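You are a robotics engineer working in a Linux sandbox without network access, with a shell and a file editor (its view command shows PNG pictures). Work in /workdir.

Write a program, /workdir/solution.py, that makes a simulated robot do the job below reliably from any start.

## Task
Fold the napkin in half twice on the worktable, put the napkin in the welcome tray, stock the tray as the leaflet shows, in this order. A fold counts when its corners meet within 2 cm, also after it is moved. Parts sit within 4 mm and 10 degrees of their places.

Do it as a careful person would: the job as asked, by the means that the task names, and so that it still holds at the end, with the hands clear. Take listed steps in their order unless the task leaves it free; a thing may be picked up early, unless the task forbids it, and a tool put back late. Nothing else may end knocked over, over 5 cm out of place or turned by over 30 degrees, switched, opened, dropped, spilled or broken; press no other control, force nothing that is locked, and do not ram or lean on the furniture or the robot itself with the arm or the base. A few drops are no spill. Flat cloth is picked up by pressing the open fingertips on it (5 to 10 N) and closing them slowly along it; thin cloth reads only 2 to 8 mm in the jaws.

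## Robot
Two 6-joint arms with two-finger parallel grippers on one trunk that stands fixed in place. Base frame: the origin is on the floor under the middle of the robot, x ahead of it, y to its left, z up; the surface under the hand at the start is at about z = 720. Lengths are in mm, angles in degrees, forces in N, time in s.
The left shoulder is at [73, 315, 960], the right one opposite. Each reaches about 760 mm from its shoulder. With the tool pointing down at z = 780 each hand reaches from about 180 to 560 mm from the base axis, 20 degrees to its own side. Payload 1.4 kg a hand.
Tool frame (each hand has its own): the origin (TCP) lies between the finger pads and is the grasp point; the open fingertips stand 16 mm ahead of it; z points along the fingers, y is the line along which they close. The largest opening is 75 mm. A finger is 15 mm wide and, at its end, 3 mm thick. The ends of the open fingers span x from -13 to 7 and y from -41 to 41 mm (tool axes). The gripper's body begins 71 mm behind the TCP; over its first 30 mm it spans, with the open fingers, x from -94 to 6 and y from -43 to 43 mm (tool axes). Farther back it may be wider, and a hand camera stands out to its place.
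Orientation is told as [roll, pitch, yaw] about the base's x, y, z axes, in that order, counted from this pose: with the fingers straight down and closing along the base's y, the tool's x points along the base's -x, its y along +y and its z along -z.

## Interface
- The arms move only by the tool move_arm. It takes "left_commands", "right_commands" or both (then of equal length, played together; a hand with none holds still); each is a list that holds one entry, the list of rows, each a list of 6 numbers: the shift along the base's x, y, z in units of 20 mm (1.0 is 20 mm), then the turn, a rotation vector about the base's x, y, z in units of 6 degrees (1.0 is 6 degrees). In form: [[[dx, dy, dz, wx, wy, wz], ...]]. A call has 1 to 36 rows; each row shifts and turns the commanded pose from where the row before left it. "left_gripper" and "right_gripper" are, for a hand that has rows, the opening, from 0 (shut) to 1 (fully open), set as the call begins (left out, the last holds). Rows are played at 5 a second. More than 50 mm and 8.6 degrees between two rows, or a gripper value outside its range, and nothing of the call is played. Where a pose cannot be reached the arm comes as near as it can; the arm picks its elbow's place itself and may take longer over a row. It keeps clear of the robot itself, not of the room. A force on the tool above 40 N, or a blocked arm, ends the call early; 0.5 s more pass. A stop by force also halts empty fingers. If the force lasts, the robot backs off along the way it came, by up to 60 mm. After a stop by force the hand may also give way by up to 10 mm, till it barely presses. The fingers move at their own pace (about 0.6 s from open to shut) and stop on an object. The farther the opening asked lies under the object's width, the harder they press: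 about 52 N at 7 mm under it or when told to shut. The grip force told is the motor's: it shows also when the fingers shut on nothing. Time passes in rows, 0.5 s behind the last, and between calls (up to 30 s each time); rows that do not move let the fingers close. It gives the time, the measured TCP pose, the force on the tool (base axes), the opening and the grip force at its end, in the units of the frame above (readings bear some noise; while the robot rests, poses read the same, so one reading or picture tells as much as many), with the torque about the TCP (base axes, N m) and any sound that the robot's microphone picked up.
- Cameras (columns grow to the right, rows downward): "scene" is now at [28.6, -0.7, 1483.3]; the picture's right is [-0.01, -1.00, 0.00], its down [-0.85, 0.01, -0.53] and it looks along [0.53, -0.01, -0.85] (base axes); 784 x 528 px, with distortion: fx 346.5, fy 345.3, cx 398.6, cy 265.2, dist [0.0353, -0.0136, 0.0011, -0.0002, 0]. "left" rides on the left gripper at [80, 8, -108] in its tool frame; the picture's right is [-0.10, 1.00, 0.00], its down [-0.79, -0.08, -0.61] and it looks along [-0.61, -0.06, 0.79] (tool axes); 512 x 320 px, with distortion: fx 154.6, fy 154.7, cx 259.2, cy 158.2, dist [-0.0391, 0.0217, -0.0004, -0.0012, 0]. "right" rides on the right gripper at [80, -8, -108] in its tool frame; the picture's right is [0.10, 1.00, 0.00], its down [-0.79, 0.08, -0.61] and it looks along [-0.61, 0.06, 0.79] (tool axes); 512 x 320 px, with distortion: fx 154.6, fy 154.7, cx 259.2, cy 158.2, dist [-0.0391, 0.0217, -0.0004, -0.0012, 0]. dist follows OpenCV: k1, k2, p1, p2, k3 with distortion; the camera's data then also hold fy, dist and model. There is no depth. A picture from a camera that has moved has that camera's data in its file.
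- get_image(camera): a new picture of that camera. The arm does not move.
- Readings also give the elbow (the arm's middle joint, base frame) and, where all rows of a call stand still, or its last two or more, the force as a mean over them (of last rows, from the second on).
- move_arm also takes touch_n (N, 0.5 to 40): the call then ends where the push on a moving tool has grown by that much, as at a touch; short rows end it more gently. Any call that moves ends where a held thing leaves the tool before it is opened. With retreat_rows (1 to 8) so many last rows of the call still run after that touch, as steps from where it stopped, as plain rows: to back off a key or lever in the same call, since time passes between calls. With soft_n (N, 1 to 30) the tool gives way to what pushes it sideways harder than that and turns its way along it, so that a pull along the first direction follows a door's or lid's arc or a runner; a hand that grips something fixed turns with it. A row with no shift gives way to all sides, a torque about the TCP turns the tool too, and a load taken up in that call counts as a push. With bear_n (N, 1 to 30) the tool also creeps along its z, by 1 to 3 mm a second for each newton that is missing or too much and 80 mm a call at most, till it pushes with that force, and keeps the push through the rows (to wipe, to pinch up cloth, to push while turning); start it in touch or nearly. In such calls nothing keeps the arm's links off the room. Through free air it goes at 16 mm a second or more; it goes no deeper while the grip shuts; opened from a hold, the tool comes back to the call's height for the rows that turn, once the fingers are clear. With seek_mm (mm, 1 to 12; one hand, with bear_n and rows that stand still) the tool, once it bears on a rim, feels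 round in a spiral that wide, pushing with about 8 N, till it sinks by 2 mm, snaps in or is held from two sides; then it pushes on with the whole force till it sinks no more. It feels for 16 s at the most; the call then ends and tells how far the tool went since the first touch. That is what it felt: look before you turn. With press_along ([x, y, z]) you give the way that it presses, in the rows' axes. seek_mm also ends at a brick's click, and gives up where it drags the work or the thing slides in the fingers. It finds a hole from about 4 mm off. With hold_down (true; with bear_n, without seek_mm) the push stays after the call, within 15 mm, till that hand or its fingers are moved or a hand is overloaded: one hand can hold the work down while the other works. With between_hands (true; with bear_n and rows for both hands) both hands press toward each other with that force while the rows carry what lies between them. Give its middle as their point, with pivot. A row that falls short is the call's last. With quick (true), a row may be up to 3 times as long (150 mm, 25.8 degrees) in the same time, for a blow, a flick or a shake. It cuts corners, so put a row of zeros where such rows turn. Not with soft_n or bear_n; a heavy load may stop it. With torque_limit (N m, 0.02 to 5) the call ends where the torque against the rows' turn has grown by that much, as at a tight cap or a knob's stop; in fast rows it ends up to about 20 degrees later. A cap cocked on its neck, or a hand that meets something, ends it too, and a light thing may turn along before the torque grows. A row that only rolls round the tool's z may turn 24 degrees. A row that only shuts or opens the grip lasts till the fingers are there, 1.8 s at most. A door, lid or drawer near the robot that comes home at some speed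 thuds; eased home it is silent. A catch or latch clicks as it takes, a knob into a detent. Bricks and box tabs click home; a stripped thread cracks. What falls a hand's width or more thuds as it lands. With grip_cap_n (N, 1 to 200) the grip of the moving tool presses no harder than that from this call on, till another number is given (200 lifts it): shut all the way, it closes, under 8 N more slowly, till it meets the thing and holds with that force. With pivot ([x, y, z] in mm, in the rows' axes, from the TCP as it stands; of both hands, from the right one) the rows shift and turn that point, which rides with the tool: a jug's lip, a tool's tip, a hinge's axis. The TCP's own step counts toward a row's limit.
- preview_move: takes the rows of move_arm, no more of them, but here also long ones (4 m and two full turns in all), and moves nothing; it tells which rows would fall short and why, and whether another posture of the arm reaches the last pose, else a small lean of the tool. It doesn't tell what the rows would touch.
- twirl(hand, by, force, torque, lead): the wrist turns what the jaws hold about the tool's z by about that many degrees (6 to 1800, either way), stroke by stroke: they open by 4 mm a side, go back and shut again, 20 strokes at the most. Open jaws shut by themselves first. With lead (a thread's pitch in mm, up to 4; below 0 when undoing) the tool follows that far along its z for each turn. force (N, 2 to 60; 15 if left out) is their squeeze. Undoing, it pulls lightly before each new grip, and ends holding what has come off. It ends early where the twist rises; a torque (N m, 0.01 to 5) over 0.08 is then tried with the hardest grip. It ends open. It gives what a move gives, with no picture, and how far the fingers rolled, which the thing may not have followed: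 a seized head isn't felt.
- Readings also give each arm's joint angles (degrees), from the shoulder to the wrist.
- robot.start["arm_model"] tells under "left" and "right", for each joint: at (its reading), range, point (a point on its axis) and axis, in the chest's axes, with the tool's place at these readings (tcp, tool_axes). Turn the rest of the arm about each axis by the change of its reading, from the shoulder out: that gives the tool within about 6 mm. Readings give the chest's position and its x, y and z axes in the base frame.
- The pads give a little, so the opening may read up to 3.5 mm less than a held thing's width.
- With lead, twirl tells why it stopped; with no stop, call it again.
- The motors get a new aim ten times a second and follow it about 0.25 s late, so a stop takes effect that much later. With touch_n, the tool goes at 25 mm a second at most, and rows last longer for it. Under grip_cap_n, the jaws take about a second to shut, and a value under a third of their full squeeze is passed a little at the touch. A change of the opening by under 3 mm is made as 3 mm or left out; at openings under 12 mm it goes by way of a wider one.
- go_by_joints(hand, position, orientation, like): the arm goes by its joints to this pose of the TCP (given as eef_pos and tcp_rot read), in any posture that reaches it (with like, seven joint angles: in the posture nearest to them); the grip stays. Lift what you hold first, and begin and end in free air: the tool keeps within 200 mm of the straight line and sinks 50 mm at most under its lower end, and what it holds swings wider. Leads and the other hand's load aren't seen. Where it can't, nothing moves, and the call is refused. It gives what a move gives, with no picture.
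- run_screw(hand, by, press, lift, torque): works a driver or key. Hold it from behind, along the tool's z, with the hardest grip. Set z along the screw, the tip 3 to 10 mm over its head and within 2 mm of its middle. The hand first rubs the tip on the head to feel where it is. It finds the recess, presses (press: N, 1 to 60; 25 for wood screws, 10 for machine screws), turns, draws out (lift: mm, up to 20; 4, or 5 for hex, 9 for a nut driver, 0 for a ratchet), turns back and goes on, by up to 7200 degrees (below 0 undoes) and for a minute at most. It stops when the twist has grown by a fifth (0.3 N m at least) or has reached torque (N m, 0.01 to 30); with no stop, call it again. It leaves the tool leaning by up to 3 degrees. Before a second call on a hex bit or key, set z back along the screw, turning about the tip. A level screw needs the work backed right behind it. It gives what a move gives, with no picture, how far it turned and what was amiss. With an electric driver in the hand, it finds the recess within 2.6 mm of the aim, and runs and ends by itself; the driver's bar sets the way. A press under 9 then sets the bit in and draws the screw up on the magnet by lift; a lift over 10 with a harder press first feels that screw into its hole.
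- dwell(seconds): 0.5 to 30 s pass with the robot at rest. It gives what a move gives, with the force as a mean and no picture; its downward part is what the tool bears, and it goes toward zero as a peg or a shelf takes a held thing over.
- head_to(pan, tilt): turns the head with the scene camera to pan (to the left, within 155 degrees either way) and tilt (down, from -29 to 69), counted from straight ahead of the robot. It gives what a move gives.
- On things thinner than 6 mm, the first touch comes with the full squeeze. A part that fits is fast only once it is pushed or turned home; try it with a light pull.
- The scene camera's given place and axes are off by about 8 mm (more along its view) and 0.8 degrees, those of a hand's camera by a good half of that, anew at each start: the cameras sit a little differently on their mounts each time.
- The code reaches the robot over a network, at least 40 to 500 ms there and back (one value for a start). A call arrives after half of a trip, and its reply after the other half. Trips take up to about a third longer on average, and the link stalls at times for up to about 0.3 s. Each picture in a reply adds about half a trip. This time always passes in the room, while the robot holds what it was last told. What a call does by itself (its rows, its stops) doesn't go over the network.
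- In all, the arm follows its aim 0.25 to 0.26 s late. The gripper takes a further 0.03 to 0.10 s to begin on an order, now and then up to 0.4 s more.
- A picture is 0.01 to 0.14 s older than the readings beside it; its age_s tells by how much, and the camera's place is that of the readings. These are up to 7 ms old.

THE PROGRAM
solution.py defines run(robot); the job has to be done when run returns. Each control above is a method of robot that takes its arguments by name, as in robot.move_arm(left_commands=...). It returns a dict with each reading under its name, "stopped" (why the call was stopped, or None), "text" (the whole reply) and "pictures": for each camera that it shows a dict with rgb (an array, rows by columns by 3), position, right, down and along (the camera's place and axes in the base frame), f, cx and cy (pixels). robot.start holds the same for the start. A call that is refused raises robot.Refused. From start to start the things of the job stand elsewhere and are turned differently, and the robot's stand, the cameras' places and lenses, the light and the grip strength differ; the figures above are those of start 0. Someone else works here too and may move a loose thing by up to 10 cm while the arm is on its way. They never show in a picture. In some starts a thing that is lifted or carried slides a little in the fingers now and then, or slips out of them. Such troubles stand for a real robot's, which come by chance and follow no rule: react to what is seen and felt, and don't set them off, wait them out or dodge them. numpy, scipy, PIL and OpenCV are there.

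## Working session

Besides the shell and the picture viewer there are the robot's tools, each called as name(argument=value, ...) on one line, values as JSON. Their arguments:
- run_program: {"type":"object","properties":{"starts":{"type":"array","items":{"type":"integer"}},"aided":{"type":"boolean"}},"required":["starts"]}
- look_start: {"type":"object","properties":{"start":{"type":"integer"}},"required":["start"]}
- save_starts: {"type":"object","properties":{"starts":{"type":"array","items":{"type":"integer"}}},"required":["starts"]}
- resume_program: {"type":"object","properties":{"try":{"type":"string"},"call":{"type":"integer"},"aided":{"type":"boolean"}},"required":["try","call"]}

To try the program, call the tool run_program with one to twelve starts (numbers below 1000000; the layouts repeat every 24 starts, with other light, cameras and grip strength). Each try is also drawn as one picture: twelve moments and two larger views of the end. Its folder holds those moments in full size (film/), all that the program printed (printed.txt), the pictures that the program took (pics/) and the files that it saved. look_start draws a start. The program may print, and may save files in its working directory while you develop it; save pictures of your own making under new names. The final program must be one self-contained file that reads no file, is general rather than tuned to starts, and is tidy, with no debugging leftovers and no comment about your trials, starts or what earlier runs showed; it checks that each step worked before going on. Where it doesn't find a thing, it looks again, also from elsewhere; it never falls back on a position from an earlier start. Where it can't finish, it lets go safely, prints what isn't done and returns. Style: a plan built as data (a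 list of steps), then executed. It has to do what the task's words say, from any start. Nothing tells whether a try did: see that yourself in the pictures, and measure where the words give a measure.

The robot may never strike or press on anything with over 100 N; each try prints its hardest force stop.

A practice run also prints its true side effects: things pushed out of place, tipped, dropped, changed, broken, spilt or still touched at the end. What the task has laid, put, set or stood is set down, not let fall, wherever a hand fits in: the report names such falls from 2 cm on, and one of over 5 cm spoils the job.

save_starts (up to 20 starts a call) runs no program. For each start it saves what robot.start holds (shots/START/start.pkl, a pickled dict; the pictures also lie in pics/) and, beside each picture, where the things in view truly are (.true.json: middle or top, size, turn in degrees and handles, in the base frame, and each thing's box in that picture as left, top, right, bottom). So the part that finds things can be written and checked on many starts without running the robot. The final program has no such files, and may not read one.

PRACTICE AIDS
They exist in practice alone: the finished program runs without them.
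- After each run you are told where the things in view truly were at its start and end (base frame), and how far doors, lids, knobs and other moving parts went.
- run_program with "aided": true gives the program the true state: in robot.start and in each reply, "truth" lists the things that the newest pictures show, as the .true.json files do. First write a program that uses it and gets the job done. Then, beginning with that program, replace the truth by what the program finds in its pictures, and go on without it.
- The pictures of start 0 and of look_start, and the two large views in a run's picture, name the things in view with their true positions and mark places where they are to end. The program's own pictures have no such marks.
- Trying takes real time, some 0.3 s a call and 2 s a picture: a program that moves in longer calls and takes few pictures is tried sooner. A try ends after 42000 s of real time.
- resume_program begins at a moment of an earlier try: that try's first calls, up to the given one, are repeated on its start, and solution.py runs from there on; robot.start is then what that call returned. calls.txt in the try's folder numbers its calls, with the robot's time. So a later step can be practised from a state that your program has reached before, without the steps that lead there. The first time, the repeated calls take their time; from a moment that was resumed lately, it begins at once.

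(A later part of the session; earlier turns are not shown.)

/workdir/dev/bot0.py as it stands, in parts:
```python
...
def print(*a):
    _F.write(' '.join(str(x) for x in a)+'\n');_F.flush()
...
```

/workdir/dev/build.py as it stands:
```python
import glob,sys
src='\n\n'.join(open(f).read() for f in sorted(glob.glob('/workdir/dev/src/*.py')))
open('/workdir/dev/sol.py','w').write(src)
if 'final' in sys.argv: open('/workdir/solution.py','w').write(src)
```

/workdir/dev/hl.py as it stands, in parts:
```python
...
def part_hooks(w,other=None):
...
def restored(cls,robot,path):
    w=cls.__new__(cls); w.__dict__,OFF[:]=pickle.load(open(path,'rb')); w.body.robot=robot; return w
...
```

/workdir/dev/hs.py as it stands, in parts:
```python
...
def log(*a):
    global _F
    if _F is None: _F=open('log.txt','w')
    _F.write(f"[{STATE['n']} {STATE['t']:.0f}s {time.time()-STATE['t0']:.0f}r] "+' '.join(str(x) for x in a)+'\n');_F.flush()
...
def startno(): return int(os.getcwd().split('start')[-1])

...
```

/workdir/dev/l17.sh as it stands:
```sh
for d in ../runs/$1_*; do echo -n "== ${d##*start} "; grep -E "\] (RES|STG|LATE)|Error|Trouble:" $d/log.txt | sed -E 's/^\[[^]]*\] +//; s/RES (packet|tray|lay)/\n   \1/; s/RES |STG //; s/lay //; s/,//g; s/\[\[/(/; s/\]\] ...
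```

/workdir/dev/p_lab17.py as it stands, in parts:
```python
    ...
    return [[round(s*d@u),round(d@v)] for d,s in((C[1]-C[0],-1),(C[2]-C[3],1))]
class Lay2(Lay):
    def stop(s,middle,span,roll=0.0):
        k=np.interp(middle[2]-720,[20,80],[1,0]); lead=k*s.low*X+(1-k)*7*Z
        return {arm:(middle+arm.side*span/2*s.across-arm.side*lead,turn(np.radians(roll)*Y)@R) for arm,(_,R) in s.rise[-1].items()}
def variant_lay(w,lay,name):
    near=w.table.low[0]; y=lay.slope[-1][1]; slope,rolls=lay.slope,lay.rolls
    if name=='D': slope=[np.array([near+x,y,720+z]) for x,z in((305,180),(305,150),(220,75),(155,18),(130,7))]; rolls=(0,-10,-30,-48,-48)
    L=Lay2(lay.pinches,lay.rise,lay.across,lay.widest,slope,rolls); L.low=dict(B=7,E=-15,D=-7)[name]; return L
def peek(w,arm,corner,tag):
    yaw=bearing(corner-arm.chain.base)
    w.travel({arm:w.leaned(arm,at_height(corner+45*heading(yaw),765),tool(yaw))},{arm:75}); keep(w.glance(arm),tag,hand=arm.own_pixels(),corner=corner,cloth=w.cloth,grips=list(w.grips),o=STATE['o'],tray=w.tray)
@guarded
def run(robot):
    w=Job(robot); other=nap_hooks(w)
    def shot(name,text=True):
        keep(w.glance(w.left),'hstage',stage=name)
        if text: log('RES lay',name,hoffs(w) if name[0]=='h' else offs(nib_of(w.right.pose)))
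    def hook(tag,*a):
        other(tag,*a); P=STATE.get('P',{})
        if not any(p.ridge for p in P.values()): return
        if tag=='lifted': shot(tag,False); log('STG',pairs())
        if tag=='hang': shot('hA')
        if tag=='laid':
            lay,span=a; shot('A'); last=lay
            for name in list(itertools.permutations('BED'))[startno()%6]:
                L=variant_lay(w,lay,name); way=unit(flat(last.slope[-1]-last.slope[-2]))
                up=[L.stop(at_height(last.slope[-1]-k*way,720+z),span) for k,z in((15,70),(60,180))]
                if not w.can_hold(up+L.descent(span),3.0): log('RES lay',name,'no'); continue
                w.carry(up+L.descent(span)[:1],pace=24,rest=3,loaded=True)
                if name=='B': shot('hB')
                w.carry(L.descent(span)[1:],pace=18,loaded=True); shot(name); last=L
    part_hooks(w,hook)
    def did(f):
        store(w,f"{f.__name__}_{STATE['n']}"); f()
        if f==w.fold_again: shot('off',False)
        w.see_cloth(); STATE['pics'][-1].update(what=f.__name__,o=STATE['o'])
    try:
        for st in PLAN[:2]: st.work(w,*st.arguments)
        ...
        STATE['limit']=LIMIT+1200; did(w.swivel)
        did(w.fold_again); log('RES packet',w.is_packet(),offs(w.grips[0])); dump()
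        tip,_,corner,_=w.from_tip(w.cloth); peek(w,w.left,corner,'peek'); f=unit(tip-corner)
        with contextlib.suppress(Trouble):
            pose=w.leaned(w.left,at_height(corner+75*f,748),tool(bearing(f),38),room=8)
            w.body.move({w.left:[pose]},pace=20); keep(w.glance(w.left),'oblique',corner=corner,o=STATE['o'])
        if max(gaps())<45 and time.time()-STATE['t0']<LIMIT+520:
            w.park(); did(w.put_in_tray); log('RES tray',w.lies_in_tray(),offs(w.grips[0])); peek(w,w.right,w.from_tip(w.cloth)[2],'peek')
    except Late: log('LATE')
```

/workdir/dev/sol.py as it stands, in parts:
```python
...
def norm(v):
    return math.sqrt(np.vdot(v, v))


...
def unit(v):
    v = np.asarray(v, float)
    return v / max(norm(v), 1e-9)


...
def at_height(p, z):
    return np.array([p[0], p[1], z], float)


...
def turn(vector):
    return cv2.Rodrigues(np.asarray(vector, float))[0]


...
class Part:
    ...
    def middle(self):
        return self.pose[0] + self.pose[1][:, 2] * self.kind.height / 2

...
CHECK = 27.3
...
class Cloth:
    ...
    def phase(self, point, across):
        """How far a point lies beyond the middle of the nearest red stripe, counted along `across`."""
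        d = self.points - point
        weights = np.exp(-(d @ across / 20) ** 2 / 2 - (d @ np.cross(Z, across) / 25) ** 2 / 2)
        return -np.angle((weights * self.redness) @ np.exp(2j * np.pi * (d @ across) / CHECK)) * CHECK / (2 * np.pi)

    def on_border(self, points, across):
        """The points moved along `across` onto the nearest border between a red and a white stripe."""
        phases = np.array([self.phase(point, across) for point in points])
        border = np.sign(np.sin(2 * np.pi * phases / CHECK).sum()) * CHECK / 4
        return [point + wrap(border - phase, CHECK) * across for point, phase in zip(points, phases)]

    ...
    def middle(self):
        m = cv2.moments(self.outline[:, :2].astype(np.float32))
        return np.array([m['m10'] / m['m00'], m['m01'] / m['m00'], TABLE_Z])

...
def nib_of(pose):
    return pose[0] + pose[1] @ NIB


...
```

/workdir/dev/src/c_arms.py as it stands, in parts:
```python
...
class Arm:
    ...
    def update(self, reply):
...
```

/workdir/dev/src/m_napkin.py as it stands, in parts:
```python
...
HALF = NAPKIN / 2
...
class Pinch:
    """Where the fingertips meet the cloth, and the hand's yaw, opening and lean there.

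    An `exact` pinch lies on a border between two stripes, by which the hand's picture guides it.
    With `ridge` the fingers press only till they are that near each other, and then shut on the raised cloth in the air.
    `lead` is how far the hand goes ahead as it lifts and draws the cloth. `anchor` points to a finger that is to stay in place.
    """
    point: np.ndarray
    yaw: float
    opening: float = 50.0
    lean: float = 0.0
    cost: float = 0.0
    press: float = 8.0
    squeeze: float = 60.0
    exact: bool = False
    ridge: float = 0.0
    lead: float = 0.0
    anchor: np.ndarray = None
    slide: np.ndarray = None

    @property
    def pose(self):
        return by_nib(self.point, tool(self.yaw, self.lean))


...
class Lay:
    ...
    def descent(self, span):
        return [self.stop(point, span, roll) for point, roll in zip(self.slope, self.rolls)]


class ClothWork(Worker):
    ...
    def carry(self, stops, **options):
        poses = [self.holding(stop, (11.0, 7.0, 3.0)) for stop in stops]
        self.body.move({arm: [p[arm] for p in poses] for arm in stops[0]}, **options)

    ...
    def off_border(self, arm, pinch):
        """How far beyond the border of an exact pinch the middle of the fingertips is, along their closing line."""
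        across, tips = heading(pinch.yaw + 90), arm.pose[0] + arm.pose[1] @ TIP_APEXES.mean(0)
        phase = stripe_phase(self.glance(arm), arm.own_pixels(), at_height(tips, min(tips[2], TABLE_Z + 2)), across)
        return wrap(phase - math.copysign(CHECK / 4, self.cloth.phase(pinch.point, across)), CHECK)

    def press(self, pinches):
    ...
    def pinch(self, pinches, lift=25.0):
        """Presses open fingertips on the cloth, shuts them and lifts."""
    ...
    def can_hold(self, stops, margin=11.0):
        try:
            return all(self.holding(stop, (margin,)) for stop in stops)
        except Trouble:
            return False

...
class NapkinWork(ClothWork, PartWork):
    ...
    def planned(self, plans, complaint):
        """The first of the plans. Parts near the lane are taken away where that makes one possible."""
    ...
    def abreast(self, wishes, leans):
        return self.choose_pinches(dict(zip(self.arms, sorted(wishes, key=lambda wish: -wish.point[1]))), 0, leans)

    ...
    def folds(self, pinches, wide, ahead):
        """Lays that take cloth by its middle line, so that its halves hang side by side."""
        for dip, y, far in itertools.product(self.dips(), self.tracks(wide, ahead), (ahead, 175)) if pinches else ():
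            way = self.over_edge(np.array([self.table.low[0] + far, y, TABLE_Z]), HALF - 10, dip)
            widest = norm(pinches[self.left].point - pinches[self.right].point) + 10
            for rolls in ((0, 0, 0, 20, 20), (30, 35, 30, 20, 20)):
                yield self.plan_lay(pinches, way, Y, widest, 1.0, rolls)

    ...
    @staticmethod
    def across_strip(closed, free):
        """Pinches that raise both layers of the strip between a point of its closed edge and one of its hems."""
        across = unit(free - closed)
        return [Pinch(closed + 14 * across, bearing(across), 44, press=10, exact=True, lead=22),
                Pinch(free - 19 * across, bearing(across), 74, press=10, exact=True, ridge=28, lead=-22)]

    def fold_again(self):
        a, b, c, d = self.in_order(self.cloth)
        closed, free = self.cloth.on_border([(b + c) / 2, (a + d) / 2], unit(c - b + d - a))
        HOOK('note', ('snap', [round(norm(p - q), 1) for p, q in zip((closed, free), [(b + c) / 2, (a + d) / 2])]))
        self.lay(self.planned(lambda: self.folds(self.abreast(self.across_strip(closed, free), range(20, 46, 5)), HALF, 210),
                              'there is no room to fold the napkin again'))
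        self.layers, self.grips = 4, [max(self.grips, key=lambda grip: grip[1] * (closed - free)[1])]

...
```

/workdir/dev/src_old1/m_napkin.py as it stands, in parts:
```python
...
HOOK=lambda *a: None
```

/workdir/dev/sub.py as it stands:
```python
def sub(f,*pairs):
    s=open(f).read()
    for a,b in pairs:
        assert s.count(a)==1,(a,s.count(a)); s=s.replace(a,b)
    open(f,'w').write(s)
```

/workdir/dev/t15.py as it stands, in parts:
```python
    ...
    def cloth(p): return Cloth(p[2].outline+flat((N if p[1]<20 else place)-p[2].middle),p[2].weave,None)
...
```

```bash
cd /workdir/dev; sed -n 318,576p src/m_napkin.py
```

```text
            return all(self.holding(stop, (margin,)) for stop in stops)
        except Trouble:
            return False

    def can_lay(self, lay, span):
        stops = [stop for apart in {span, lay.widest} for stop in lay.descent(apart)[::-1] + [lay.stop(lay.top, apart)]]
        return self.can_hold(stops + lay.rise) and all(self.clear_between(a, b) for a, b in itertools.pairwise(map(self.holding, lay.descent(span))))

    def lay(self, lay):
        """Takes hold of the napkin, hangs it and lays it down again."""
        HOOK('plan', lay.pinches)
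        arms = list(lay.pinches)
        self.handlings += 1
        try:
            self.pinch(lay.pinches)
            self.carry(lay.rise, pace=28)
            self.check_held(arms)
            span = self.stretch(lay) - lay.widest / 80 if lay.widest else 0
            self.carry(lay.descent(span)[:1], pace=22, rest=3, loaded=True)
            self.check_held(arms)
            HOOK('hang')
            self.carry(lay.descent(span)[1:], pace=18, loaded=True)
            HOOK('laid', lay, span)
            self.failures = ()
        except Trouble:
            self.failures += (lay.pinches,)
            self.sink([arm for arm in arms if self.holds_cloth(arm)])
            raise
        finally:
            self.let_go([arm for arm in arms if arm.opening < 20 or nib_of(arm.pose)[2] < TABLE_Z + 40])

    def sink(self, arms):
        """Takes hands that still hold cloth down to the middle of the lane, if they can get there."""
        with contextlib.suppress(Trouble):
            if arms and max(nib_of(arm.pose)[2] for arm in arms) > TABLE_Z + 45:
                middle = np.mean([nib_of(arm.pose) for arm in arms], axis=0)
                self.carry([{arm: (at_height(self.lane + nib_of(arm.pose) - middle, z), arm.pose[1]) for arm in arms}
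                            for z in (middle[2], TABLE_Z + 20)], pace=25, loaded=True)


class NapkinWork(ClothWork, PartWork):
    """Spreading and folding the napkin."""

    layers = 1
    home = None
    removals = 0
    chance = np.random.default_rng(0)

    @property
    def leeway(self):
        """How much more the napkin's shape may be off once it has been handled very often."""
        return max(self.handlings - 20, 0) / 10

    def long_slope(self, end, way, length, inside=-45):
        """A slope that starts as far back as there is room, at least so far `inside` the table's near edge."""
        room = end[0] - max(self.table.low[0] + inside, 185) if way[0] > 0 else self.table.low[0] + 345 - end[0]
        start = end - way * min(room / abs(way[0]), 1.4 * length)
        return [start + (length + 60) * Z, start + (length + 15) * Z, (start + end) / 2 + (length / 2 + 10) * Z, end + 5 * Z]

    def was_held(self, bend):
        return any(norm(flat(bend.point - grip)) < 80 for grip in self.grips)

    def drawn_out(self, wishes, side, spread=80):
        """Lays that draw the napkin out in its lane behind both hands: away from the robot (side 1) or toward it (-1)."""
        pinches = self.is_new(wishes) and self.choose_pinches(wishes, spread)
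        ends = [self.lane + [side * (HALF - 8) + x, y, 0] for x, y in ((0, 0), (-12, 0), (0, 12), (0, -12), (-12, 20), (-12, -20), (25, 0))]
        for end in ends if pinches and side > 0 and self.dips()[0] > 0 else ():
            yield self.plan_lay(pinches, self.over_edge(end, NAPKIN - 14, 130), Y, NAPKIN - 8)
        for end in ends if pinches else ():
            yield self.plan_lay(pinches, self.long_slope(end, side * X, NAPKIN - 14), Y, NAPKIN - 8)

    def hem_pinches(self, bends, side):
        """Pairs of pinches at the ends of a hem with what they lose in merit: the one that is hard to reach may move along the hem."""
        wishes = {arm: Pinch(*bend.hold) for arm, bend in zip(self.arms, bends)}
        yield 0, wishes
        far = max(self.arms, key=lambda arm: norm(wishes[arm].point - arm.chain.base))
        start, end = (bend.point for bend in (bends if far is self.left else bends[::-1]))
        inward = side * np.cross(Z, unit(bends[0].point - bends[1].point))
        for by in (60, 100):
            if norm(end - start) - by > 160:
                yield 20 + 0.8 * by, wishes | {far: Pinch(start + by * unit(end - start) + 16 * inward, bearing(inward), 44)}

    def two_hand_spreads(self, cloth, stale):
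        """Lays that take the napkin by the ends of a hem and draw it out with that hem in front."""
        choices, share = [], cloth.area / NAPKIN ** 2
        best_spin = 90 * (stale % 4 == 2 and share > 0.8)
        weight = np.interp(share, [0.5, 0.8], [0.2, 1.2]) + best_spin / 45
        for merit, start, end in cloth.hems()[:8] if share > 0.3 else cloth.far_sides():
            if min(start.hold[0][0], end.hold[0][0]) > self.table.low[0] + 15:
                held = self.was_held(start) + self.was_held(end)
                merit += (share < 0.75) * self.chance.normal(0, 15 * min(stale, 4)) - (0, 15 * stale, 250)[held]
                for side, bends in ((1, (end, start)), (-1, (start, end))):
                    spin = abs(wrap(90 * side - bearing(end.point - start.point)))
                    for loss, wishes in self.hem_pinches(bends, side) if spin < 130 else ():
                        choices.append((merit - loss - weight * abs(spin - best_spin) + 10 * side, side, wishes))
        for _, side, wishes in sorted(choices, key=lambda choice: -choice[0])[:30]:
            yield from self.drawn_out(wishes, side)

    def is_new(self, wishes):
        """Whether these pinches differ from those that have failed since the napkin last moved."""
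        return not any(failed.keys() == wishes.keys() and all(norm(failed[arm].point - wish.point) < 12 for arm, wish in wishes.items())
                       for failed in self.failures)

    def drawn_aslant(self, arm, wish):
        """Lays that draw the napkin out behind one hand."""
        pinches = self.is_new({arm: wish}) and self.choose_pinches({arm: wish}, 80)
        for angle, far in ((40, 160), (25, 140), (0, 120)) if pinches else ():
            way = heading(angle * arm.side)
            yield self.plan_lay(pinches, self.long_slope(self.lane + far * way, way, 1.2 * NAPKIN, 70), Y)

    def one_hand_spreads(self, cloth):
        """Lays that take the napkin by a sharp tip."""
        bends = [bend for bend in cloth.bends() if bend.hold[0][0] > self.table.low[0] + 15]
        for bend in sorted(bends, key=lambda bend: bend.angle - 60 * cloth.squareness(bend) + 150 * self.was_held(bend))[:4]:
            for arm in sorted(self.arms, key=lambda arm: -arm.side * bend.point[1]):
                yield from self.drawn_aslant(arm, Pinch(*bend.hold))

    def spreads(self, stale):
        """Lays that take folds out of the napkin. They differ as the count of `stale` ones, which did no good, rises."""
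        cloth = self.cloth
        if self.layers == 2:
            yield from self.unfold_strip(cloth)
        if self.layers == 4:
            yield from self.unfold_packet(cloth)
        if stale % 6 == 5 and cloth.area < 0.7 * NAPKIN ** 2:
            yield from self.one_hand_spreads(cloth)
        yield from self.two_hand_spreads(cloth, stale)
        yield from self.one_hand_spreads(cloth)
        yield from self.unfold_packet(cloth)

    def pull(self, ends):
        """Presses inside two opposite corners and draws the napkin taut. Then each hand in turn presses its corner flat."""
        way, by = unit(ends[0] - ends[1]), max(math.sqrt(2) * NAPKIN - norm(ends[0] - ends[1]), 0) / 2 + 6
        wishes = [Pinch(end - 30 * out, bearing(way), 10, slide=max(by, 20) * out) for end, out in zip(ends, (way, -way))]
        choices = filter(None, (self.choose_pinches(dict(zip(self.arms, order)), 80) for order in (wishes, wishes[::-1])))
        presses = first(sorted(choices, key=lambda two: sum(press.cost for press in two.values())), 'the corners are out of reach')
        HOOK('plan', presses)
        poses = self.approach(presses)

        def moved(arm, out, up):
            return self.leaned(arm, nib_of(arm.pose) + out * unit(presses[arm].slide) + up * Z, poses[arm][1], 3.0)

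        self.body.move({arm: [shifted(pose, -Z)] for arm, pose in poses.items()}, pace=8, rest=3, push=dict.fromkeys(poses, -8 * Z), pressing=True)
        self.body.move({arm: [moved(arm, by + 5, 0)] for arm in poses}, pace=8, rest=2, bear=-8 * Z)
        HOOK('pulled')
        for arm in poses:
            self.body.move({arm: [moved(arm, 0, 10), moved(arm, 20, 5), moved(arm, 20, 0)]}, pace=8, rest=3, push={arm: -8 * Z}, loaded=True)
        HOOK('ironed')
        self.lift_off(self.arms)

    def smooth(self):
        """Draws the napkin taut along its diagonals in turn, if it shows four corners, and for as long as that spreads it."""
        last, area = 0 * X, 0
        for count in range(4):
            cloth = self.see_cloth()
            if cloth.area < 0.74 * NAPKIN ** 2 or max(self.measures()[1]) > 22:
                return
            if count > 1 and (self.lies_open() or cloth.area < area + 1000):
                return
            ends = min(cloth.corners()[::2], cloth.corners()[1::2], key=lambda two: norm(two[0] - two[1]) + abs((two[0] - two[1]) @ last))
            self.pull(ends)
            last, area = unit(ends[0] - ends[1]), cloth.area

    def spread(self):
        """Hangs the napkin and lays it down till it lies open, at least once."""
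        best = stale = 0
        self.see_cloth()
        while self.handlings < MOST_HANDLINGS:
            try:
                self.clear_lane()
                self.lay(self.planned(functools.partial(self.spreads, stale), 'the napkin offers no place to take it by'))
                self.layers = 1
                self.smooth()
            except Trouble as trouble:
                HOOK('trouble', trouble)
                self.handlings += 1
            area = self.see_cloth().area
            if self.lies_open():
                return
            best, stale = (area, 0) if area > best + 2000 else (0.98 * best, stale + 1)
        raise Trouble('the napkin does not come to lie open')

    def put_aside(self, part):
        """Takes a part out of the napkin's way, if it has not failed too often."""
        self.removals += 1
        if self.removals < 16:
            with contextlib.suppress(Trouble):
                self.make(part, functools.partial(self.way_aside, part, np.array([self.table.low[0] + 110, self.lane[1] + 400, TABLE_Z])))
            self.see_cloth()

    def clear_lane(self):
        for _ in range(3):
            part = min(self.loose, key=self.from_lane)
            if self.from_lane(part) < 16:
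                self.put_aside(part)

    def planned(self, plans, complaint):
        """The first of the plans. Parts near the lane are taken away where that makes one possible."""
        for _ in range(3):
            loose = self.loose
            nearest = sorted(loose, key=self.from_lane)
            for count in range(4):
                self.loose = nearest[count:]
                try:
                    plan = next(filter(None, plans()), None)
                finally:
                    self.loose = loose
                if plan:
                    break
            if not plan:
                break
            if not count:
                return plan
            self.put_aside(nearest[count - 1])
        raise Trouble(complaint)

    def tray_shift(self):
        """How far to draw the tray: aside where the napkin lacks room beside it, and nearer where pockets are hard to reach."""
        (near, right), tray = self.table.low, footprint(self.tray.hull)
        seats = np.array([flat(Tray.seat(self.tray.rack, pocket)[0]) for pocket in range(len(POCKETS))])

        def merit(shift):
            moved = tray + shift
            width = footprint(self.board.solids()[0])[:, 1].min() - moved[moved[:, 0] < near + 350, 1].max(initial=-1e3)
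            reach = np.linalg.norm(seats + shift - self.right.chain.base, axis=1).max()
            outside = np.maximum([near + 10, right + 10] - moved[:, :2].min(0), 0).sum()
            effort = 0.45 * min(norm(shift), TRAY_SHIFT) + (norm(shift) > TRAY_SHIFT + 1) * (10 + 0.2 * norm(shift))
            return min(width, 365) - max(reach - 560, 0) - outside - effort

        return max([0 * X] + [by * heading(angle) for by in (TRAY_SHIFT, 70, 100, 130) for angle in range(0, 360, 15)], key=merit)

    def draw_tray(self, goal, spin=0.0):
        """Takes the tray by its rim and draws its middle to a point."""
        arm, tray, (w, h) = self.right, self.tray, TRAY_HALF
        shift, R = flat(goal - tray.centre), turn(np.radians(spin) * Z)

        def moved(pose):
            return tray.centre + shift + R @ (pose[0] - tray.centre), R @ pose[1]

        def cost(pinch):
            to_cloth = np.linalg.norm(self.cloth.outline - pinch.point, axis=1).min() if self.cloth else np.inf
            return pinch.cost + abs(np.cross(pinch.point - tray.centre, unit(shift))[2]) / 100 + max(35 - to_cloth, 0) / 5

        walls = [((x, RIM / 2 - h), 0) for x in (0, -60, 60)] + [((side * (w - RIM / 2), y), 90) for side in (1, -1) for y in (0, -65, -130)]
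        pinch = first(sorted((pinch for place, yaw in walls
                              for pinch, _ in self.pinch_options(arm, Pinch(tray.at(*place, RIM_Z - 11), tray.yaw + yaw, 36), 0, range(0, 41, 10))
                              if arm.joints(moved(pinch.pose), margin=7) is not None), key=cost), 'the rim of the tray is out of reach')
        HOOK('note', ('shift', shift.round(), spin, pinch.point.round(), pinch.lean))
        try:
            self.approach({arm: replace(pinch, point=pinch.point + 10 * Z)})
            self.body.move({arm: [pinch.pose]}, pace=8)
            self.body.grip({arm: 0}, rows=6, grip_cap_n=25)
            if abs(arm.opening - RIM) < 5:
                end = moved(arm.pose)
                self.body.move({arm: [end]}, pace=5, rest=2, bear=2 * unit(shift))
                self.tray = replace(tray, centre=tray.centre + shift + flat(arm.pose[0] - end[0]), yaw=tray.yaw + spin)
        finally:
            self.body.grip({arm: 30}, rows=3)
            self.body.move({arm: [self.raised(arm, arm.pose, 50)]}, pace=12)
```

```bash
cd /workdir/dev; cat k3.py; cat mv17.py; cat rl.sh; cat variants.txt; cat hl.py
```

```text
from hl import *
def trial(w,o):
    keep(w.overview(),'scene'); other=nap_hooks(w)
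    def hook(tag,*a):
        other(tag,*a)
        if tag in('ridge','shut','lifted','hang'):
            A,B=sorted(STATE['P'],key=lambda a:STATE['P'][a].ridge); across=heading(STATE['P'][A].yaw); along=np.cross(across,Z)*np.sign(across[1])
            keep(w.glance(B),'hstage',stage='hang'); C=OC()[o]
            log('RES',tag,max(gaps()),[[int(v@along),int(v@across),int(v[2])] for v in (C[1]-C[0],C[2]-C[3],C[3]-C[0])],A.opening,B.opening,[round(nib_of(x.pose)[2]-720) for x in(A,B)])
    part_hooks(w,hook); w.fold_again(); w.see_cloth(); C=OC()
    log('RES end',max(gaps()),(C[o]-C.mean(0)).T.astype(int).tolist())
STATES={960:('095_start960/fold2_171',[0,3,2,1])}
@guarded
def run(robot):
    st,k=variant(); n,o=STATES[st]
    trial(restored(Job,robot,f'/workdir/runs/{n}.pkl'),o,**k)
from mn import *
import p_lab17 as PL, hs,glob
for r in ('1104','1105','1109','1114','1117','1122','1106','1108','1113'):
    f=sorted(glob.glob(f'../runs/127_start{r}/fold_again_*.pkl'))[-1]; w=PL.restored(Job,None,f); got=[]
    w.lay=got.append; w.fold_again(); lay=got[0]; out=[]
    for name in 'BED':
        L=PL.variant_lay(w,lay,name); way=unit(flat(L.slope[-1]-L.slope[-2])); up=[L.stop(at_height(L.slope[-1]-k*way,720+z),112) for k,z in((15,70),(60,180))]
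        out.append((name,[int(w.can_hold([s],3.)) for s in L.descent(112)+up]))
    print(r,out)
#!/bin/bash
for d in $(ls -d /workdir/runs/*_start* | sort | tail -$1); do echo "== $(basename $d)"; grep -E "VARIANT|RES|MISS press|Trace|Error|stopped" $d/log.txt | sed -E 's/^\[[0-9]+ [0-9]+s ([0-9]+)r\]/\1/; s/ +/ /g; s/amp [0-9.]+ //' | cut -c1-150; done
"""logging for the real flow: truth is used for the logs alone"""
from hs import *
import hs
KN={'schnapps flask':FLASK,'cranberry jam jar':CRANBERRY,'apricot jam jar':APRICOT,'little honey jar':HONEY,'pewter cup':CUP,'souvenir cow bell':BELL,'wooden heart':HEART}
OFF=np.zeros(3)
def tpart(kind,near):
    T=[t for t in STATE['truth'] or [] if KN.get(t['name']) is kind and 'centre' in t]
    return min(T,key=lambda t:norm(t['centre']+OFF-near)) if T else None
def perr(p):
    t=tpart(p.kind,p.middle)
    if not t: return '?'
    return f"{p.middle-t['centre']-OFF} tilt {np.degrees(np.arccos(clamp(p.pose[1][2,2]))):.0f}/{t['tilt']}"
def toff(kind,pocket,near):
    t=tpart(kind,near); y=truth('welcome tray')
    if not(t and y): return '?'
    T=Tray(np.array(y['centre'],float),y['yaw']); s=Tray.seat(T.rack,pocket)[0]
    return f"{np.array(t['centre'])-s-kind.height/2*Z} tilt {t['tilt']}"+(f" yaw {wrap(t['yaw']-y['yaw'],180):.0f}" if kind.slab else '')
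def part_hooks(w,other=None):
    def hook(tag,*a):
        if tag=='sight':
            p,s,v=a; log('SIGHT',p.kind.name,'err',perr(s),'moved',s.middle-p.middle,f'score {s.score:.0f} fit {s.fit:.2f}'); STATE['pics'][-1].update(parts=[s],what='sight')
        elif tag=='atpick':
            arm,pick,mv=a; STATE['mv']=mv; log('PICK',arm.name,mv.hold.kind.name,'ypl',ypl(pick.pose[1]),'w',mv.hold.width,'pad',mv.hold.pad[2],'open',pick.opening,f'cost {mv.cost:.1f}','err',arm.pose[0]-pick.pose[0],'goal',mv.goal.pocket,mv.goal.pose[0])
        elif tag=='inhand':
            h,foot,fit,v,pose,hand=a; p=replace(h,foot=foot).part_at(pose)
            log('  inhand',f'fit {fit:.2f}','shift',foot[0]-h.foot[0],'turn',np.degrees(turn_of(foot[1]@h.foot[1].T)),'err',perr(p))
            if STATE['pics'][-1]['view'] is not v: keep(v,'glance',pose=pose)
            STATE['pics'][-1].update(parts=[p],what='inhand',hold=h,hand=hand,tool=pose)
        elif tag=='level': log('  level',a[0])
        elif tag=='rack':
            r,fit,v,b=a; log('  rack',f'fit {fit:.2f}',r[0]-w.tray.rack[0],np.degrees(turn_of(r[1]@w.tray.axes.T))); STATE['pics'][-1]['view'] is v and STATE['pics'][-1].update(rack=r,seated=dict(w.seated))
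        elif tag=='off': mv=STATE['mv']; log('  OFF',a[0],'true',toff(mv.hold.kind,mv.goal.pocket,a[1].pose[0]))
        elif tag in('down','over','rim') and len(a)>1:
            f=unit(flat(-a[1][1]@a[0].camera.p)); d=a[0].pose[0]-a[1][0]; log('  '+tag.upper(),np.array([d@f,d@np.cross(Z,f),d[2]]),'F',a[0].force)
        elif tag=='set': log('  SET',a[0].hold.part_at(a[0].pose).pose[0]-a[1][0],'F',a[0].force)
        elif tag=='kept': log('  KEPT',round(angle_between(a[0].foot[1],a[1].foot[1])),a[1].foot[0]-a[0].foot[0])
        elif tag=='inpocket':
            s,seat,v,pocket=a; keep(v,'glance',what='seated',parts=[s],seat=seat,pocket=pocket,hand=w.right.own_pixels(),seated=dict(w.seated)); R=seat[1].T@s.pose[1]
            log('INPOCKET',s.kind.name,sits_in(s,seat),s.pose[0]-seat[0],f'tilt {np.degrees(np.arccos(clamp(R[2,2]))):.0f} yaw {wrap(bearing(R[:,0]),180):.0f} fit {s.fit:.2f} score {s.score:.0f} true',toff(s.kind,pocket,s.middle))
        elif tag=='seated': log('SEATED',a[0].name); dump()
        elif tag=='final': p,k=a; log('FINAL',p.kind.name,f'{p.fit:.2f} {p.score:.0f}',toff(p.kind,k,p.middle))
        elif tag=='trouble': log('TROUBLE',a[0],[l.split('in ')[-1] for l in traceback.format_exc().split('\n') if 'File' in l][-4:]); dump()
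        elif other: other(tag,*a)
    sol.HOOK=hook
_obs=Worker.observe
def obs(s):
    t0=time.process_time(); _obs(s); T=[t for t in STATE['truth'] or [] if t['name']=='worktable']
    if T: OFF[:2]=(s.table.low+s.table.high)/2-T[0]['top'][:2]
    y=truth('welcome tray'); STATE['pics'][-1].update(parts=list(map(replace,s.loose)),cloth=s.cloth,tray=s.tray)
    bad=[f'{p.kind.name[:5]} {p.score:.0f} {perr(p)}' for p in s.loose if p.score<SURE or not tpart(p.kind,p.middle) or norm(p.middle-tpart(p.kind,p.middle)['centre']-OFF)>8] if y else [f'{p.kind.name[:5]} {p.score:.0f} {p.middle}' for p in s.loose if p.score<SURE]
    log(f'OBSERVE cpu {time.process_time()-t0:.1f}',*([ 'tray',(s.tray.centre-y['centre']-OFF)[:2],round(wrap(s.tray.yaw-y['yaw']),1),y['centre'][:2],y['yaw']] if y else []),*bad)
Worker.observe=obs
hs.nap=lambda *a:None
def store(w,name):
    r=w.body.robot; w.body.robot=w.body.last=None; pickle.dump((w.__dict__,OFF),open(name+'.pkl','wb')); w.body.robot=r; log('SAVED',name,'after call',STATE['n'])
def restored(cls,robot,path):
    w=cls.__new__(cls); w.__dict__,OFF[:]=pickle.load(open(path,'rb')); w.body.robot=robot; return w
Kind.__reduce__=lambda k:(kind_named,(k.name,))
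def kind_named(n): return [k for k in KN.values() if k.name==n][0]

def nap_state():
    t=truth('napkin')
    if not t or 'own_corners' not in t: return '?'
    oc=OC(); xy=max(norm((a-b)[:2]) for a in oc for b in oc)
    return f"gaps {gaps()} xy {xy:.0f} z {(oc[:,2]-720).round().astype(int).tolist()}"
def nap_hooks(w):
    def hook(tag,*a):
        if tag=='plan':
            STATE['P']=a[0]; [p for p in STATE['pics'] if p['tag']=='scene'][-1].update(pinches=list(a[0].values())); log('PLAN',w.handlings,[(x.name[0],p.point.round(),round(p.yaw),p.lean) for x,p in a[0].items()])
        elif tag=='note': log('NOTE',a[0])
        elif tag=='stripes': STATE['stripes']=a
        elif tag=='miss':
            when,arm,pinch,miss=a; amp,patch,v=STATE['stripes']; keep(v,'stripes',what=when,patch=patch,miss=miss,pose=arm.pose,pinch=pinch,opening=arm.opening); d=nib_of(arm.pose)-pinch.point
            log(f'  MISS {when} {arm.name} op {pinch.opening} {miss:.1f} amp {amp:.2f} believed {d@heading(pinch.yaw+90):.1f} along {d@heading(pinch.yaw):.1f} z {d[2]:.1f} roll {np.degrees(arm.pose[1][2,1]):.1f}')
        elif tag in('shut','lifted') and any(p.exact for p in STATE.get('P',{}).values()): log('  ',tag,*[f'{x.name[0]} open {x.opening}' for x in STATE['P']])
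        elif tag=='did':
            STATE['pics'][-1].update(what=a[0].work.__name__,ok=a[1]); log('DID',a[0].work.__name__,a[1],nap_state()); dump()
    return hook
_see=ClothWork.see_cloth
def see_cloth(s):
    c=_see(s); STATE['pics'][-1].update(grips=list(s.grips),layers=s.layers,seen=True)
    try: m=s.measures(*[NapkinWork.from_tip]*(s.layers==4)); log('CLOTH',f'area {c.area/NAPKIN**2:.2f} sides',m[0].round(),'blunt',m[1].round(),nap_state())
    except Exception as e: log('CLOTH',e)
    return c
ClothWork.see_cloth=see_cloth
```

```bash
cd /workdir/dev; ./l17.sh 128 | cut -c1-330; sed -n 300,318p src/m_napkin.py; cat t201.py; python t201.py 2>&1 | tail -32 | cut -c1-200
```

```text
== 1128 strip True [6 9] (-1 0|1 1);(0 -1|4 -1)
   hA 56 t [2 -14 2 10] x [-29 -6 11 25]
   A 37 t [-7 -18 6 19] r [-1 -4 6 0]
   hB 38 t [4 -16 2 10] x [-21 -6 13 14]
   B 50 t [-6 -25 6 24] r [-1 -9 10 0]
   E 48 t [-2 -25 5 22] r [1 -9 11 -3]
   D 50 t [-22 26 7 -11] r [-16 -4 15 5]
   packet True 51 t [-23 26 7 -9] r [-17 -4 15 6];
== 1129 strip True [5 11] (-1 2|3 -4);(1 1|9 -8)
   hA 39 t [-1 -5 -3 9] x [-26 3 12 10]
   A 26 t [-5 -7 -4 16] r [1 3 2 -6]
   hB 52 t [5 -5 -4 4] x [-26 -6 6 26]
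   B 23 t [-4 -6 -4 13] r [3 3 3 -9]
   D no
   E 29 t [-7 -8 -2 16] r [5 2 3 -10]
   packet True 28 t [-7 -7 -2 16] r [2 2 4 -8]
   tray False 32 t [-11 -10 2 19] r [-6 1 7 -2];
== 1130 LATE;
== 1131 LATE;
== 1132 strip True [9 9] (-3 -3|6 -7);(9 -8|16 -9)
   hA 39 t [-3 -4 -1 8] x [-26 5 11 11]
   A 20 t [0 -6 -5 12] r [5 2 0 -7]
   D 21 t [-3 8 4 -9] r [-2 -1 8 -5]
   hB 44 t [1 -2 -7 8] x [-24 2 5 18]
   B 22 t [-2 -6 -5 13] r [0 3 3 -6]
   E 28 t [-6 -8 -4 17] r [3 3 4 -9]
   packet True 27 t [-5 -7 -4 17] r [2 3 4 -9]
   tray False 22 t [-2 -8 -3 13] r [-4 0 4 -1];
== 1133 strip True [3 10] (3 2|1 0);(3 2|1 2)
   hA 63 t [-5 -4 5 4] x [-34 -2 18 18]
   A 28 t [-10 -6 5 11] r [-7 -2 6 3]
   D 37 t [-13 8 6 0] r [-22 5 9 7]
   E 18 t [0 -3 -5 8] r [-4 3 3 -2]
   hB 53 t [-3 -3 3 3] x [-28 0 14 14]
   B 22 t [-3 -6 0 10] r [-7 0 7 0]
   packet True 22 t [-4 -6 0 10] r [-7 0 7 0]
   tray True 31 t [-9 -13 6 16] r [-8 -2 8 3];
== 1135 strip True [6 9] (-1 -6|4 -8);(0 -4|5 -5)
   hA 41 t [2 2 -4 1] x [-24 -6 14 17]
   A 17 t [-3 -2 -5 10] r [3 3 -1 -5]
   hB 39 t [-5 -8 0 14] x [-16 -11 9 18]
   B 28 t [-8 -10 2 16] r [4 1 2 -7]
   D 17 t [-9 7 5 -4] r [3 0 2 -6]
   E 24 t [0 -5 -6 11] r [10 3 -3 -11]
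   packet False 23 t [-1 -5 -5 11] r [10 4 -3 -10]
   tray False 20 t [7 -9 -7 9] r [-3 4 4 -6];
== 1136 strip True [5 5] (1 0|-4 -2);(8 -13|-3 -1)
   hA 49 t [13 -7 -5 0] x [-21 -22 16 26]
   A 25 t [2 -16 6 9] r [5 1 -3 -3]
   E 34 t [-5 -19 15 9] r [5 -4 0 -1]
   hB 50 t [12 -16 6 -2] x [-24 -16 16 24]
   B 48 t [-8 -25 23 11] r [7 -2 -3 -2]
   D 27 t [-12 14 -11 8] r [3 1 -2 -2]
   packet False 27 t [-12 14 -10 8] r [3 1 -2 -2]
   tray False 49 t [-26 9 -3 20] r [10 5 -10 -5];
== 1137 strip True [14 21] (-6 -2|16 -13);(-3 -4|16 -15)
   hA 62 t [6 1 -31 25] x [-29 -6 6 30]
   A 62 t [5 -1 -33 29] r [5 2 -2 -5]
   E 67 t [3 -3 -33 34] r [8 0 -2 -7]
   D 51 t [-9 7 26 -24] r [1 -4 6 -3]
   hB 65 t [11 -1 -37 27] x [-22 -5 11 16]
   B 70 t [8 -4 -37 33] r [11 4 -4 -11]
   packet False 69 t [8 -3 -37 32] r [11 4 -2 -12];
== 1138 LATE;
== 1143 LATE;
== 1147 strip True [5 9] (7 -3|-3 -4);(8 -4|-2 -2)
   hA 29 t [6 -15 3 6] x [-10 -4 -2 16]
   A 35 t [-1 -20 8 13] r [1 6 -2 -4]
   hB 29 t [10 -15 1 4] x [-12 -3 2 12]
   B 34 t [3 -21 7 11] r [2 7 -5 -4]
   D 29 t [-11 16 -1 -4] r [-7 4 1 2]
   E 20 t [5 -11 4 2] r [-2 9 -2 -5]
   packet False 18 t [2 -9 4 4] r [0 8 -3 -5];
        span = widest and np.clip(0.95 * norm(line), min(160, widest - 8), widest - 8)
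        for share in (follow,) if follow else (1.0, 0.6, 0.2):
            rise = [{} for _ in range(4)]
            for arm, pinch in pinches.items():
                yaw, lean = pinch.yaw + share * spin, pinch.lean
                if not follow:
                    yaw, lean = -arm.side * share * np.clip(-arm.side * (pinch.yaw + spin), -35, 110), 0
                for stop, t, up in zip(rise, (0.1, 0.4, 0.7, 1), (0.45, 0.75, 0.9, 1)):
                    aside = arm.side * (norm(line) + t * (span - norm(line))) / 2 * heading(bearing(line) + t * spin) + pinch.lead * Z
                    stop[arm] = (middle + (top - middle) * [t, t, up] + aside,
                                 tool(pinch.yaw + t * (yaw - pinch.yaw), pinch.lean + t * (lean - pinch.lean)))
            lay = Lay(pinches, rise, heading(bearing(line) + spin), widest, slope, rolls)
            if self.can_lay(lay, span):
                return lay
        return None

    def can_hold(self, stops, margin=11.0):
        try:
            return all(self.holding(stop, (margin,)) for stop in stops)
from vw import *
R=[]
class W(NapkinWork):
    def __init__(s,p): s.cloth,s.grips=p['cloth'],p['grips']
for d in sorted(sum([glob.glob(f'../runs/{r}_*') for r in sys.argv[1:]],[])):
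    try: P=load(d.split('/')[-1])
    except Exception as e: continue
    o=None
    for p in P:
        w=p.get('what'); t=tr(p,'napkin')
        if not t or p['tag']!='scene': continue
        C=np.array(t['own_corners'],float)
        if w=='spread': m=C.mean(0); o=[int(((C-m)@[x,y,0]).argmax()) for x,y in((-1,-1),(1,-1),(1,1),(-1,1))]
        if w in('swivel','fold_once') and o:
            C=C[o]; u=unit(flat(C[2]+C[3]-C[0]-C[1])); v=np.cross(Z,u)
            if max(norm(C[1]-C[0]),norm(C[2]-C[3]))>26: continue
            k=W(p); a,b,c,e=k.in_order(k.cloth); cl,fr=k.cloth.on_border([(b+c)/2,(a+e)/2],unit(c-b+e-a)); sides,bl=k.measures()
            R.append((w=='swivel',(C[1]-C[0]+C[2]-C[3])@u,((a+e)/2-fr)@u,((b+c)/2-cl)@u,sides[3],sides[3]-sides[1],max(norm(C[1]-C[0]),norm(C[2]-C[3])),np.sign(k.cloth.phase(fr,u)),(C[2]-C[3]-C[1]+C[0])@v,sides[0]-sides[2]))
R=np.array(R,float); np.save('strips.npy',R)
for k in (0,1):
    S=R[R[:,0]==k]; print(len(S),'shear',S[:,1].mean().round(1),S[:,1].std().round(1),'corr',np.corrcoef(S[:,[1,2,3,7,8]].T)[0].round(2),'len',np.corrcoef([abs(S[:,1]),S[:,4],S[:,5]])[0].round(2))
    for cols in([2],[2,3],[2,7],[2,3,7]):
        A=np.c_[np.ones(len(S)),S[:,cols]]; c=np.linalg.lstsq(A,S[:,1],rcond=None)[0]; print(cols,c.round(2),(S[:,1]-A@c).std().round(1))
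Traceback (most recent call last):
  File "/workdir/dev/t201.py", line 21, in <module>
    S=R[R[:,0]==k]; print(len(S),'shear',S[:,1].mean().round(1),S[:,1].std().round(1),'corr',np.corrcoef(S[:,[1,2,3,7,8]].T)[0].round(2),'len',np.corrcoef([abs(S[:,1]),S[:,4],S[:,5]])[0].round(2))
        ~^^^^^
IndexError: too many indices for array: array is 1-dimensional, but 2 were indexed
```

```bash
cd /workdir/dev; cp -r src src_old22; python - <<'E'
from sub import sub
sub('src/m_napkin.py',
("    slide: np.ndarray = None\n","    slide: np.ndarray = None\n    beside: tuple = (0, 0, 0)\n"),
("self.cloth.phase(pinch.point, across)), CHECK)\n","self.cloth.phase(pinch.point, across)), CHECK) - across @ pinch.beside\n"),
("    def across_strip(closed, free):","    def across_strip(closed, free, beside=(0, 0, 0)):"),
("exact=True, ridge=28, lead=-22)]","exact=True, ridge=28, lead=-22, beside=beside)]"),
("""        closed, free = self.cloth.on_border([(b + c) / 2, (a + d) / 2], unit(c - b + d - a))
        HOOK('note', ('snap', [round(norm(p - q), 1) for p, q in zip((closed, free), [(b + c) / 2, (a + d) / 2])]))
        self.lay(self.planned(lambda: self.folds(self.abreast(self.across_strip(closed, free), range(20, 46, 5)), HALF, 210),
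""","""        ahead = unit(c - b + d - a) * np.sign(c - b)[0]
        closed, free = self.cloth.on_border([(b + c) / 2, (a + d) / 2], ahead)
        beside = np.clip(((a + d) / 2 - free) @ ahead - 3, -7, 3) * ahead
        HOOK('note', ('snap', [round((q - p) @ ahead, 1) for p, q in zip((closed, free), [(b + c) / 2, (a + d) / 2])]))
        self.lay(self.planned(lambda: self.folds(self.abreast(self.across_strip(closed, free, beside), range(20, 46, 5)), HALF, 210),
"""))
s=open('p_lab17.py').read()
a=s.index('class Lay2'); b=s.index('def peek')
s=s[:a]+'''class Lay2(Lay):
    def stop(s,middle,span,roll=0.0):
        lead=np.interp(middle[2]-720,[20,150],[0,s.high])*Z+np.interp(middle[0]-s.near,[0,100],[0,s.low])*X*(middle[2]<750)
        return {arm:(middle+arm.side*span/2*s.across-arm.side*lead,turn(np.radians(roll)*Y)@R) for arm,(_,R) in s.rise[-1].items()}
def variant_lays(w,lay,name):
    near=w.table.low[0]; end,y,_=lay.slope[-1]; x0=lay.slope[0][0]
    if name=='A': yield lay; return
    z=dict(L=9,M=3)[name]
    for rolls in ((0,0,20,20,20,20),(0,0,0,20,20,20),(0,0,0,0,20,20),(30,35,30,20,20,20)):
      for back in (32,20):
        slope=[np.array([x,y,720+h]) for x,h in((x0,180),(x0,75),(near-back,z+5),(near+25,z),(end-60,z),(end,min(z,6)))]
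        L=Lay2(lay.pinches,lay.rise,lay.across,lay.widest,slope,rolls); L.low,L.high,L.near=7,22,near; yield L
def variant_lay(w,lay,name,span):
    return next((L for m in (11.,7.,3.) for L in variant_lays(w,lay,name) if w.can_hold(L.descent(span),m)),None)
'''+s[b:]
a=s.index("        if tag=='laid':"); b=s.index("    part_hooks(w,hook)")
s=s[:a]+'''        if tag=='laid':
            last,span=a; shot(STATE['first']); log('RES z',[round(nib_of(x.pose)[2]-720) for x in w.arms],last.rolls[2])
            for name in [n for n in ORDER if n!=STATE['first']]:
                L=variant_lay(w,STATE['lay'],name,span); way=X
                up=L and [L.stop(at_height(last.slope[-1]-k*way,720+z),span) for k,z in((15,70),(60,180))]
                if not L or not w.can_hold(up,3.0): log('RES lay',name,'no'); continue
                w.carry(up+L.descent(span)[:1],pace=24,rest=3,loaded=True)
                w.carry(L.descent(span)[1:],pace=18,loaded=True); shot(name); last=L; log('RES z',[round(nib_of(x.pose)[2]-720) for x in w.arms],last.rolls[2])
    ORDER=['LMA','ALM','MAL'][startno()%3]; _lay=w.lay
    def lay(L):
        if any(p.ridge for p in L.pinches.values()):
            V=variant_lay(w,L,ORDER[0],L.widest-8); STATE.update(lay=L,first=ORDER[0] if V else 'A'); L=V or L
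        _lay(L)
    w.lay=lay
'''+s[b:]
a=s.index("        with contextlib.suppress(Trouble):\n            pose"); b=s.index("    except Late")
s=s[:a]+s[b:]
s=s.replace("corner+45*heading","corner+32*heading")
open('p_lab18.py','w').write(s)
open('mv18.py','w').write('''from mn import *
import p_lab18 as PL, hs,glob
for r in ('1104','1105','1109','1114','1117','1122','1106','1108','1113'):
    f=sorted(glob.glob(f'../runs/127_start{r}/fold_again_*.pkl'))[-1]; w=PL.restored(Job,None,f); got=[]
    w.lay=got.append; w.fold_again(); lay=got[0]; out=[]
    for name in 'LM':
        L=PL.variant_lay(w,lay,name,112); out.append(L and (L.rolls,round(L.slope[2][0]-w.table.low[0]),[int(w.can_hold([s],11.))+int(w.can_hold([s],7.)) for s in L.descent(112)]))
    print(r,round(w.table.low[0]),out)
''')
E
python build.py; python mv18.py 2>&1 | tail -12 | cut -c1-220; sed -n 1,400p src/c_arms.py | grep -n "def move" 
```

```text
1104 263 [((30, 35, 30, 20, 20, 20), -32, [2, 2, 2, 2, 2, 2]), ((30, 35, 30, 20, 20, 20), -32, [2, 2, 2, 2, 2, 2])]
1105 256 [((30, 35, 30, 20, 20, 20), -32, [2, 2, 2, 2, 2, 2]), ((30, 35, 30, 20, 20, 20), -32, [2, 2, 2, 2, 2, 2])]
1109 264 [((30, 35, 30, 20, 20, 20), -32, [2, 2, 2, 2, 2, 2]), ((30, 35, 30, 20, 20, 20), -32, [2, 2, 2, 2, 2, 2])]
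1114 310 [((0, 0, 0, 0, 20, 20), -32, [2, 2, 2, 2, 2, 1]), ((0, 0, 0, 0, 20, 20), -32, [2, 2, 2, 2, 2, 1])]
1117 249 [((30, 35, 30, 20, 20, 20), -32, [2, 2, 2, 2, 2, 2]), ((30, 35, 30, 20, 20, 20), -32, [2, 2, 2, 2, 2, 2])]
1122 259 [((30, 35, 30, 20, 20, 20), -32, [2, 2, 2, 2, 2, 2]), ((30, 35, 30, 20, 20, 20), -32, [2, 2, 2, 2, 2, 2])]
1106 307 [((0, 0, 20, 20, 20, 20), -32, [2, 2, 2, 2, 2, 2]), ((0, 0, 20, 20, 20, 20), -32, [2, 2, 2, 2, 1, 2])]
1108 309 [((0, 0, 20, 20, 20, 20), -32, [2, 2, 2, 2, 2, 2]), ((0, 0, 20, 20, 20, 20), -32, [2, 2, 2, 2, 2, 2])]
1113 313 [((0, 0, 20, 20, 20, 20), -32, [2, 2, 2, 2, 2, 1]), ((0, 0, 20, 20, 20, 20), -32, [2, 2, 2, 2, 2, 1])]
316:    def move(self, ways, **options):
```

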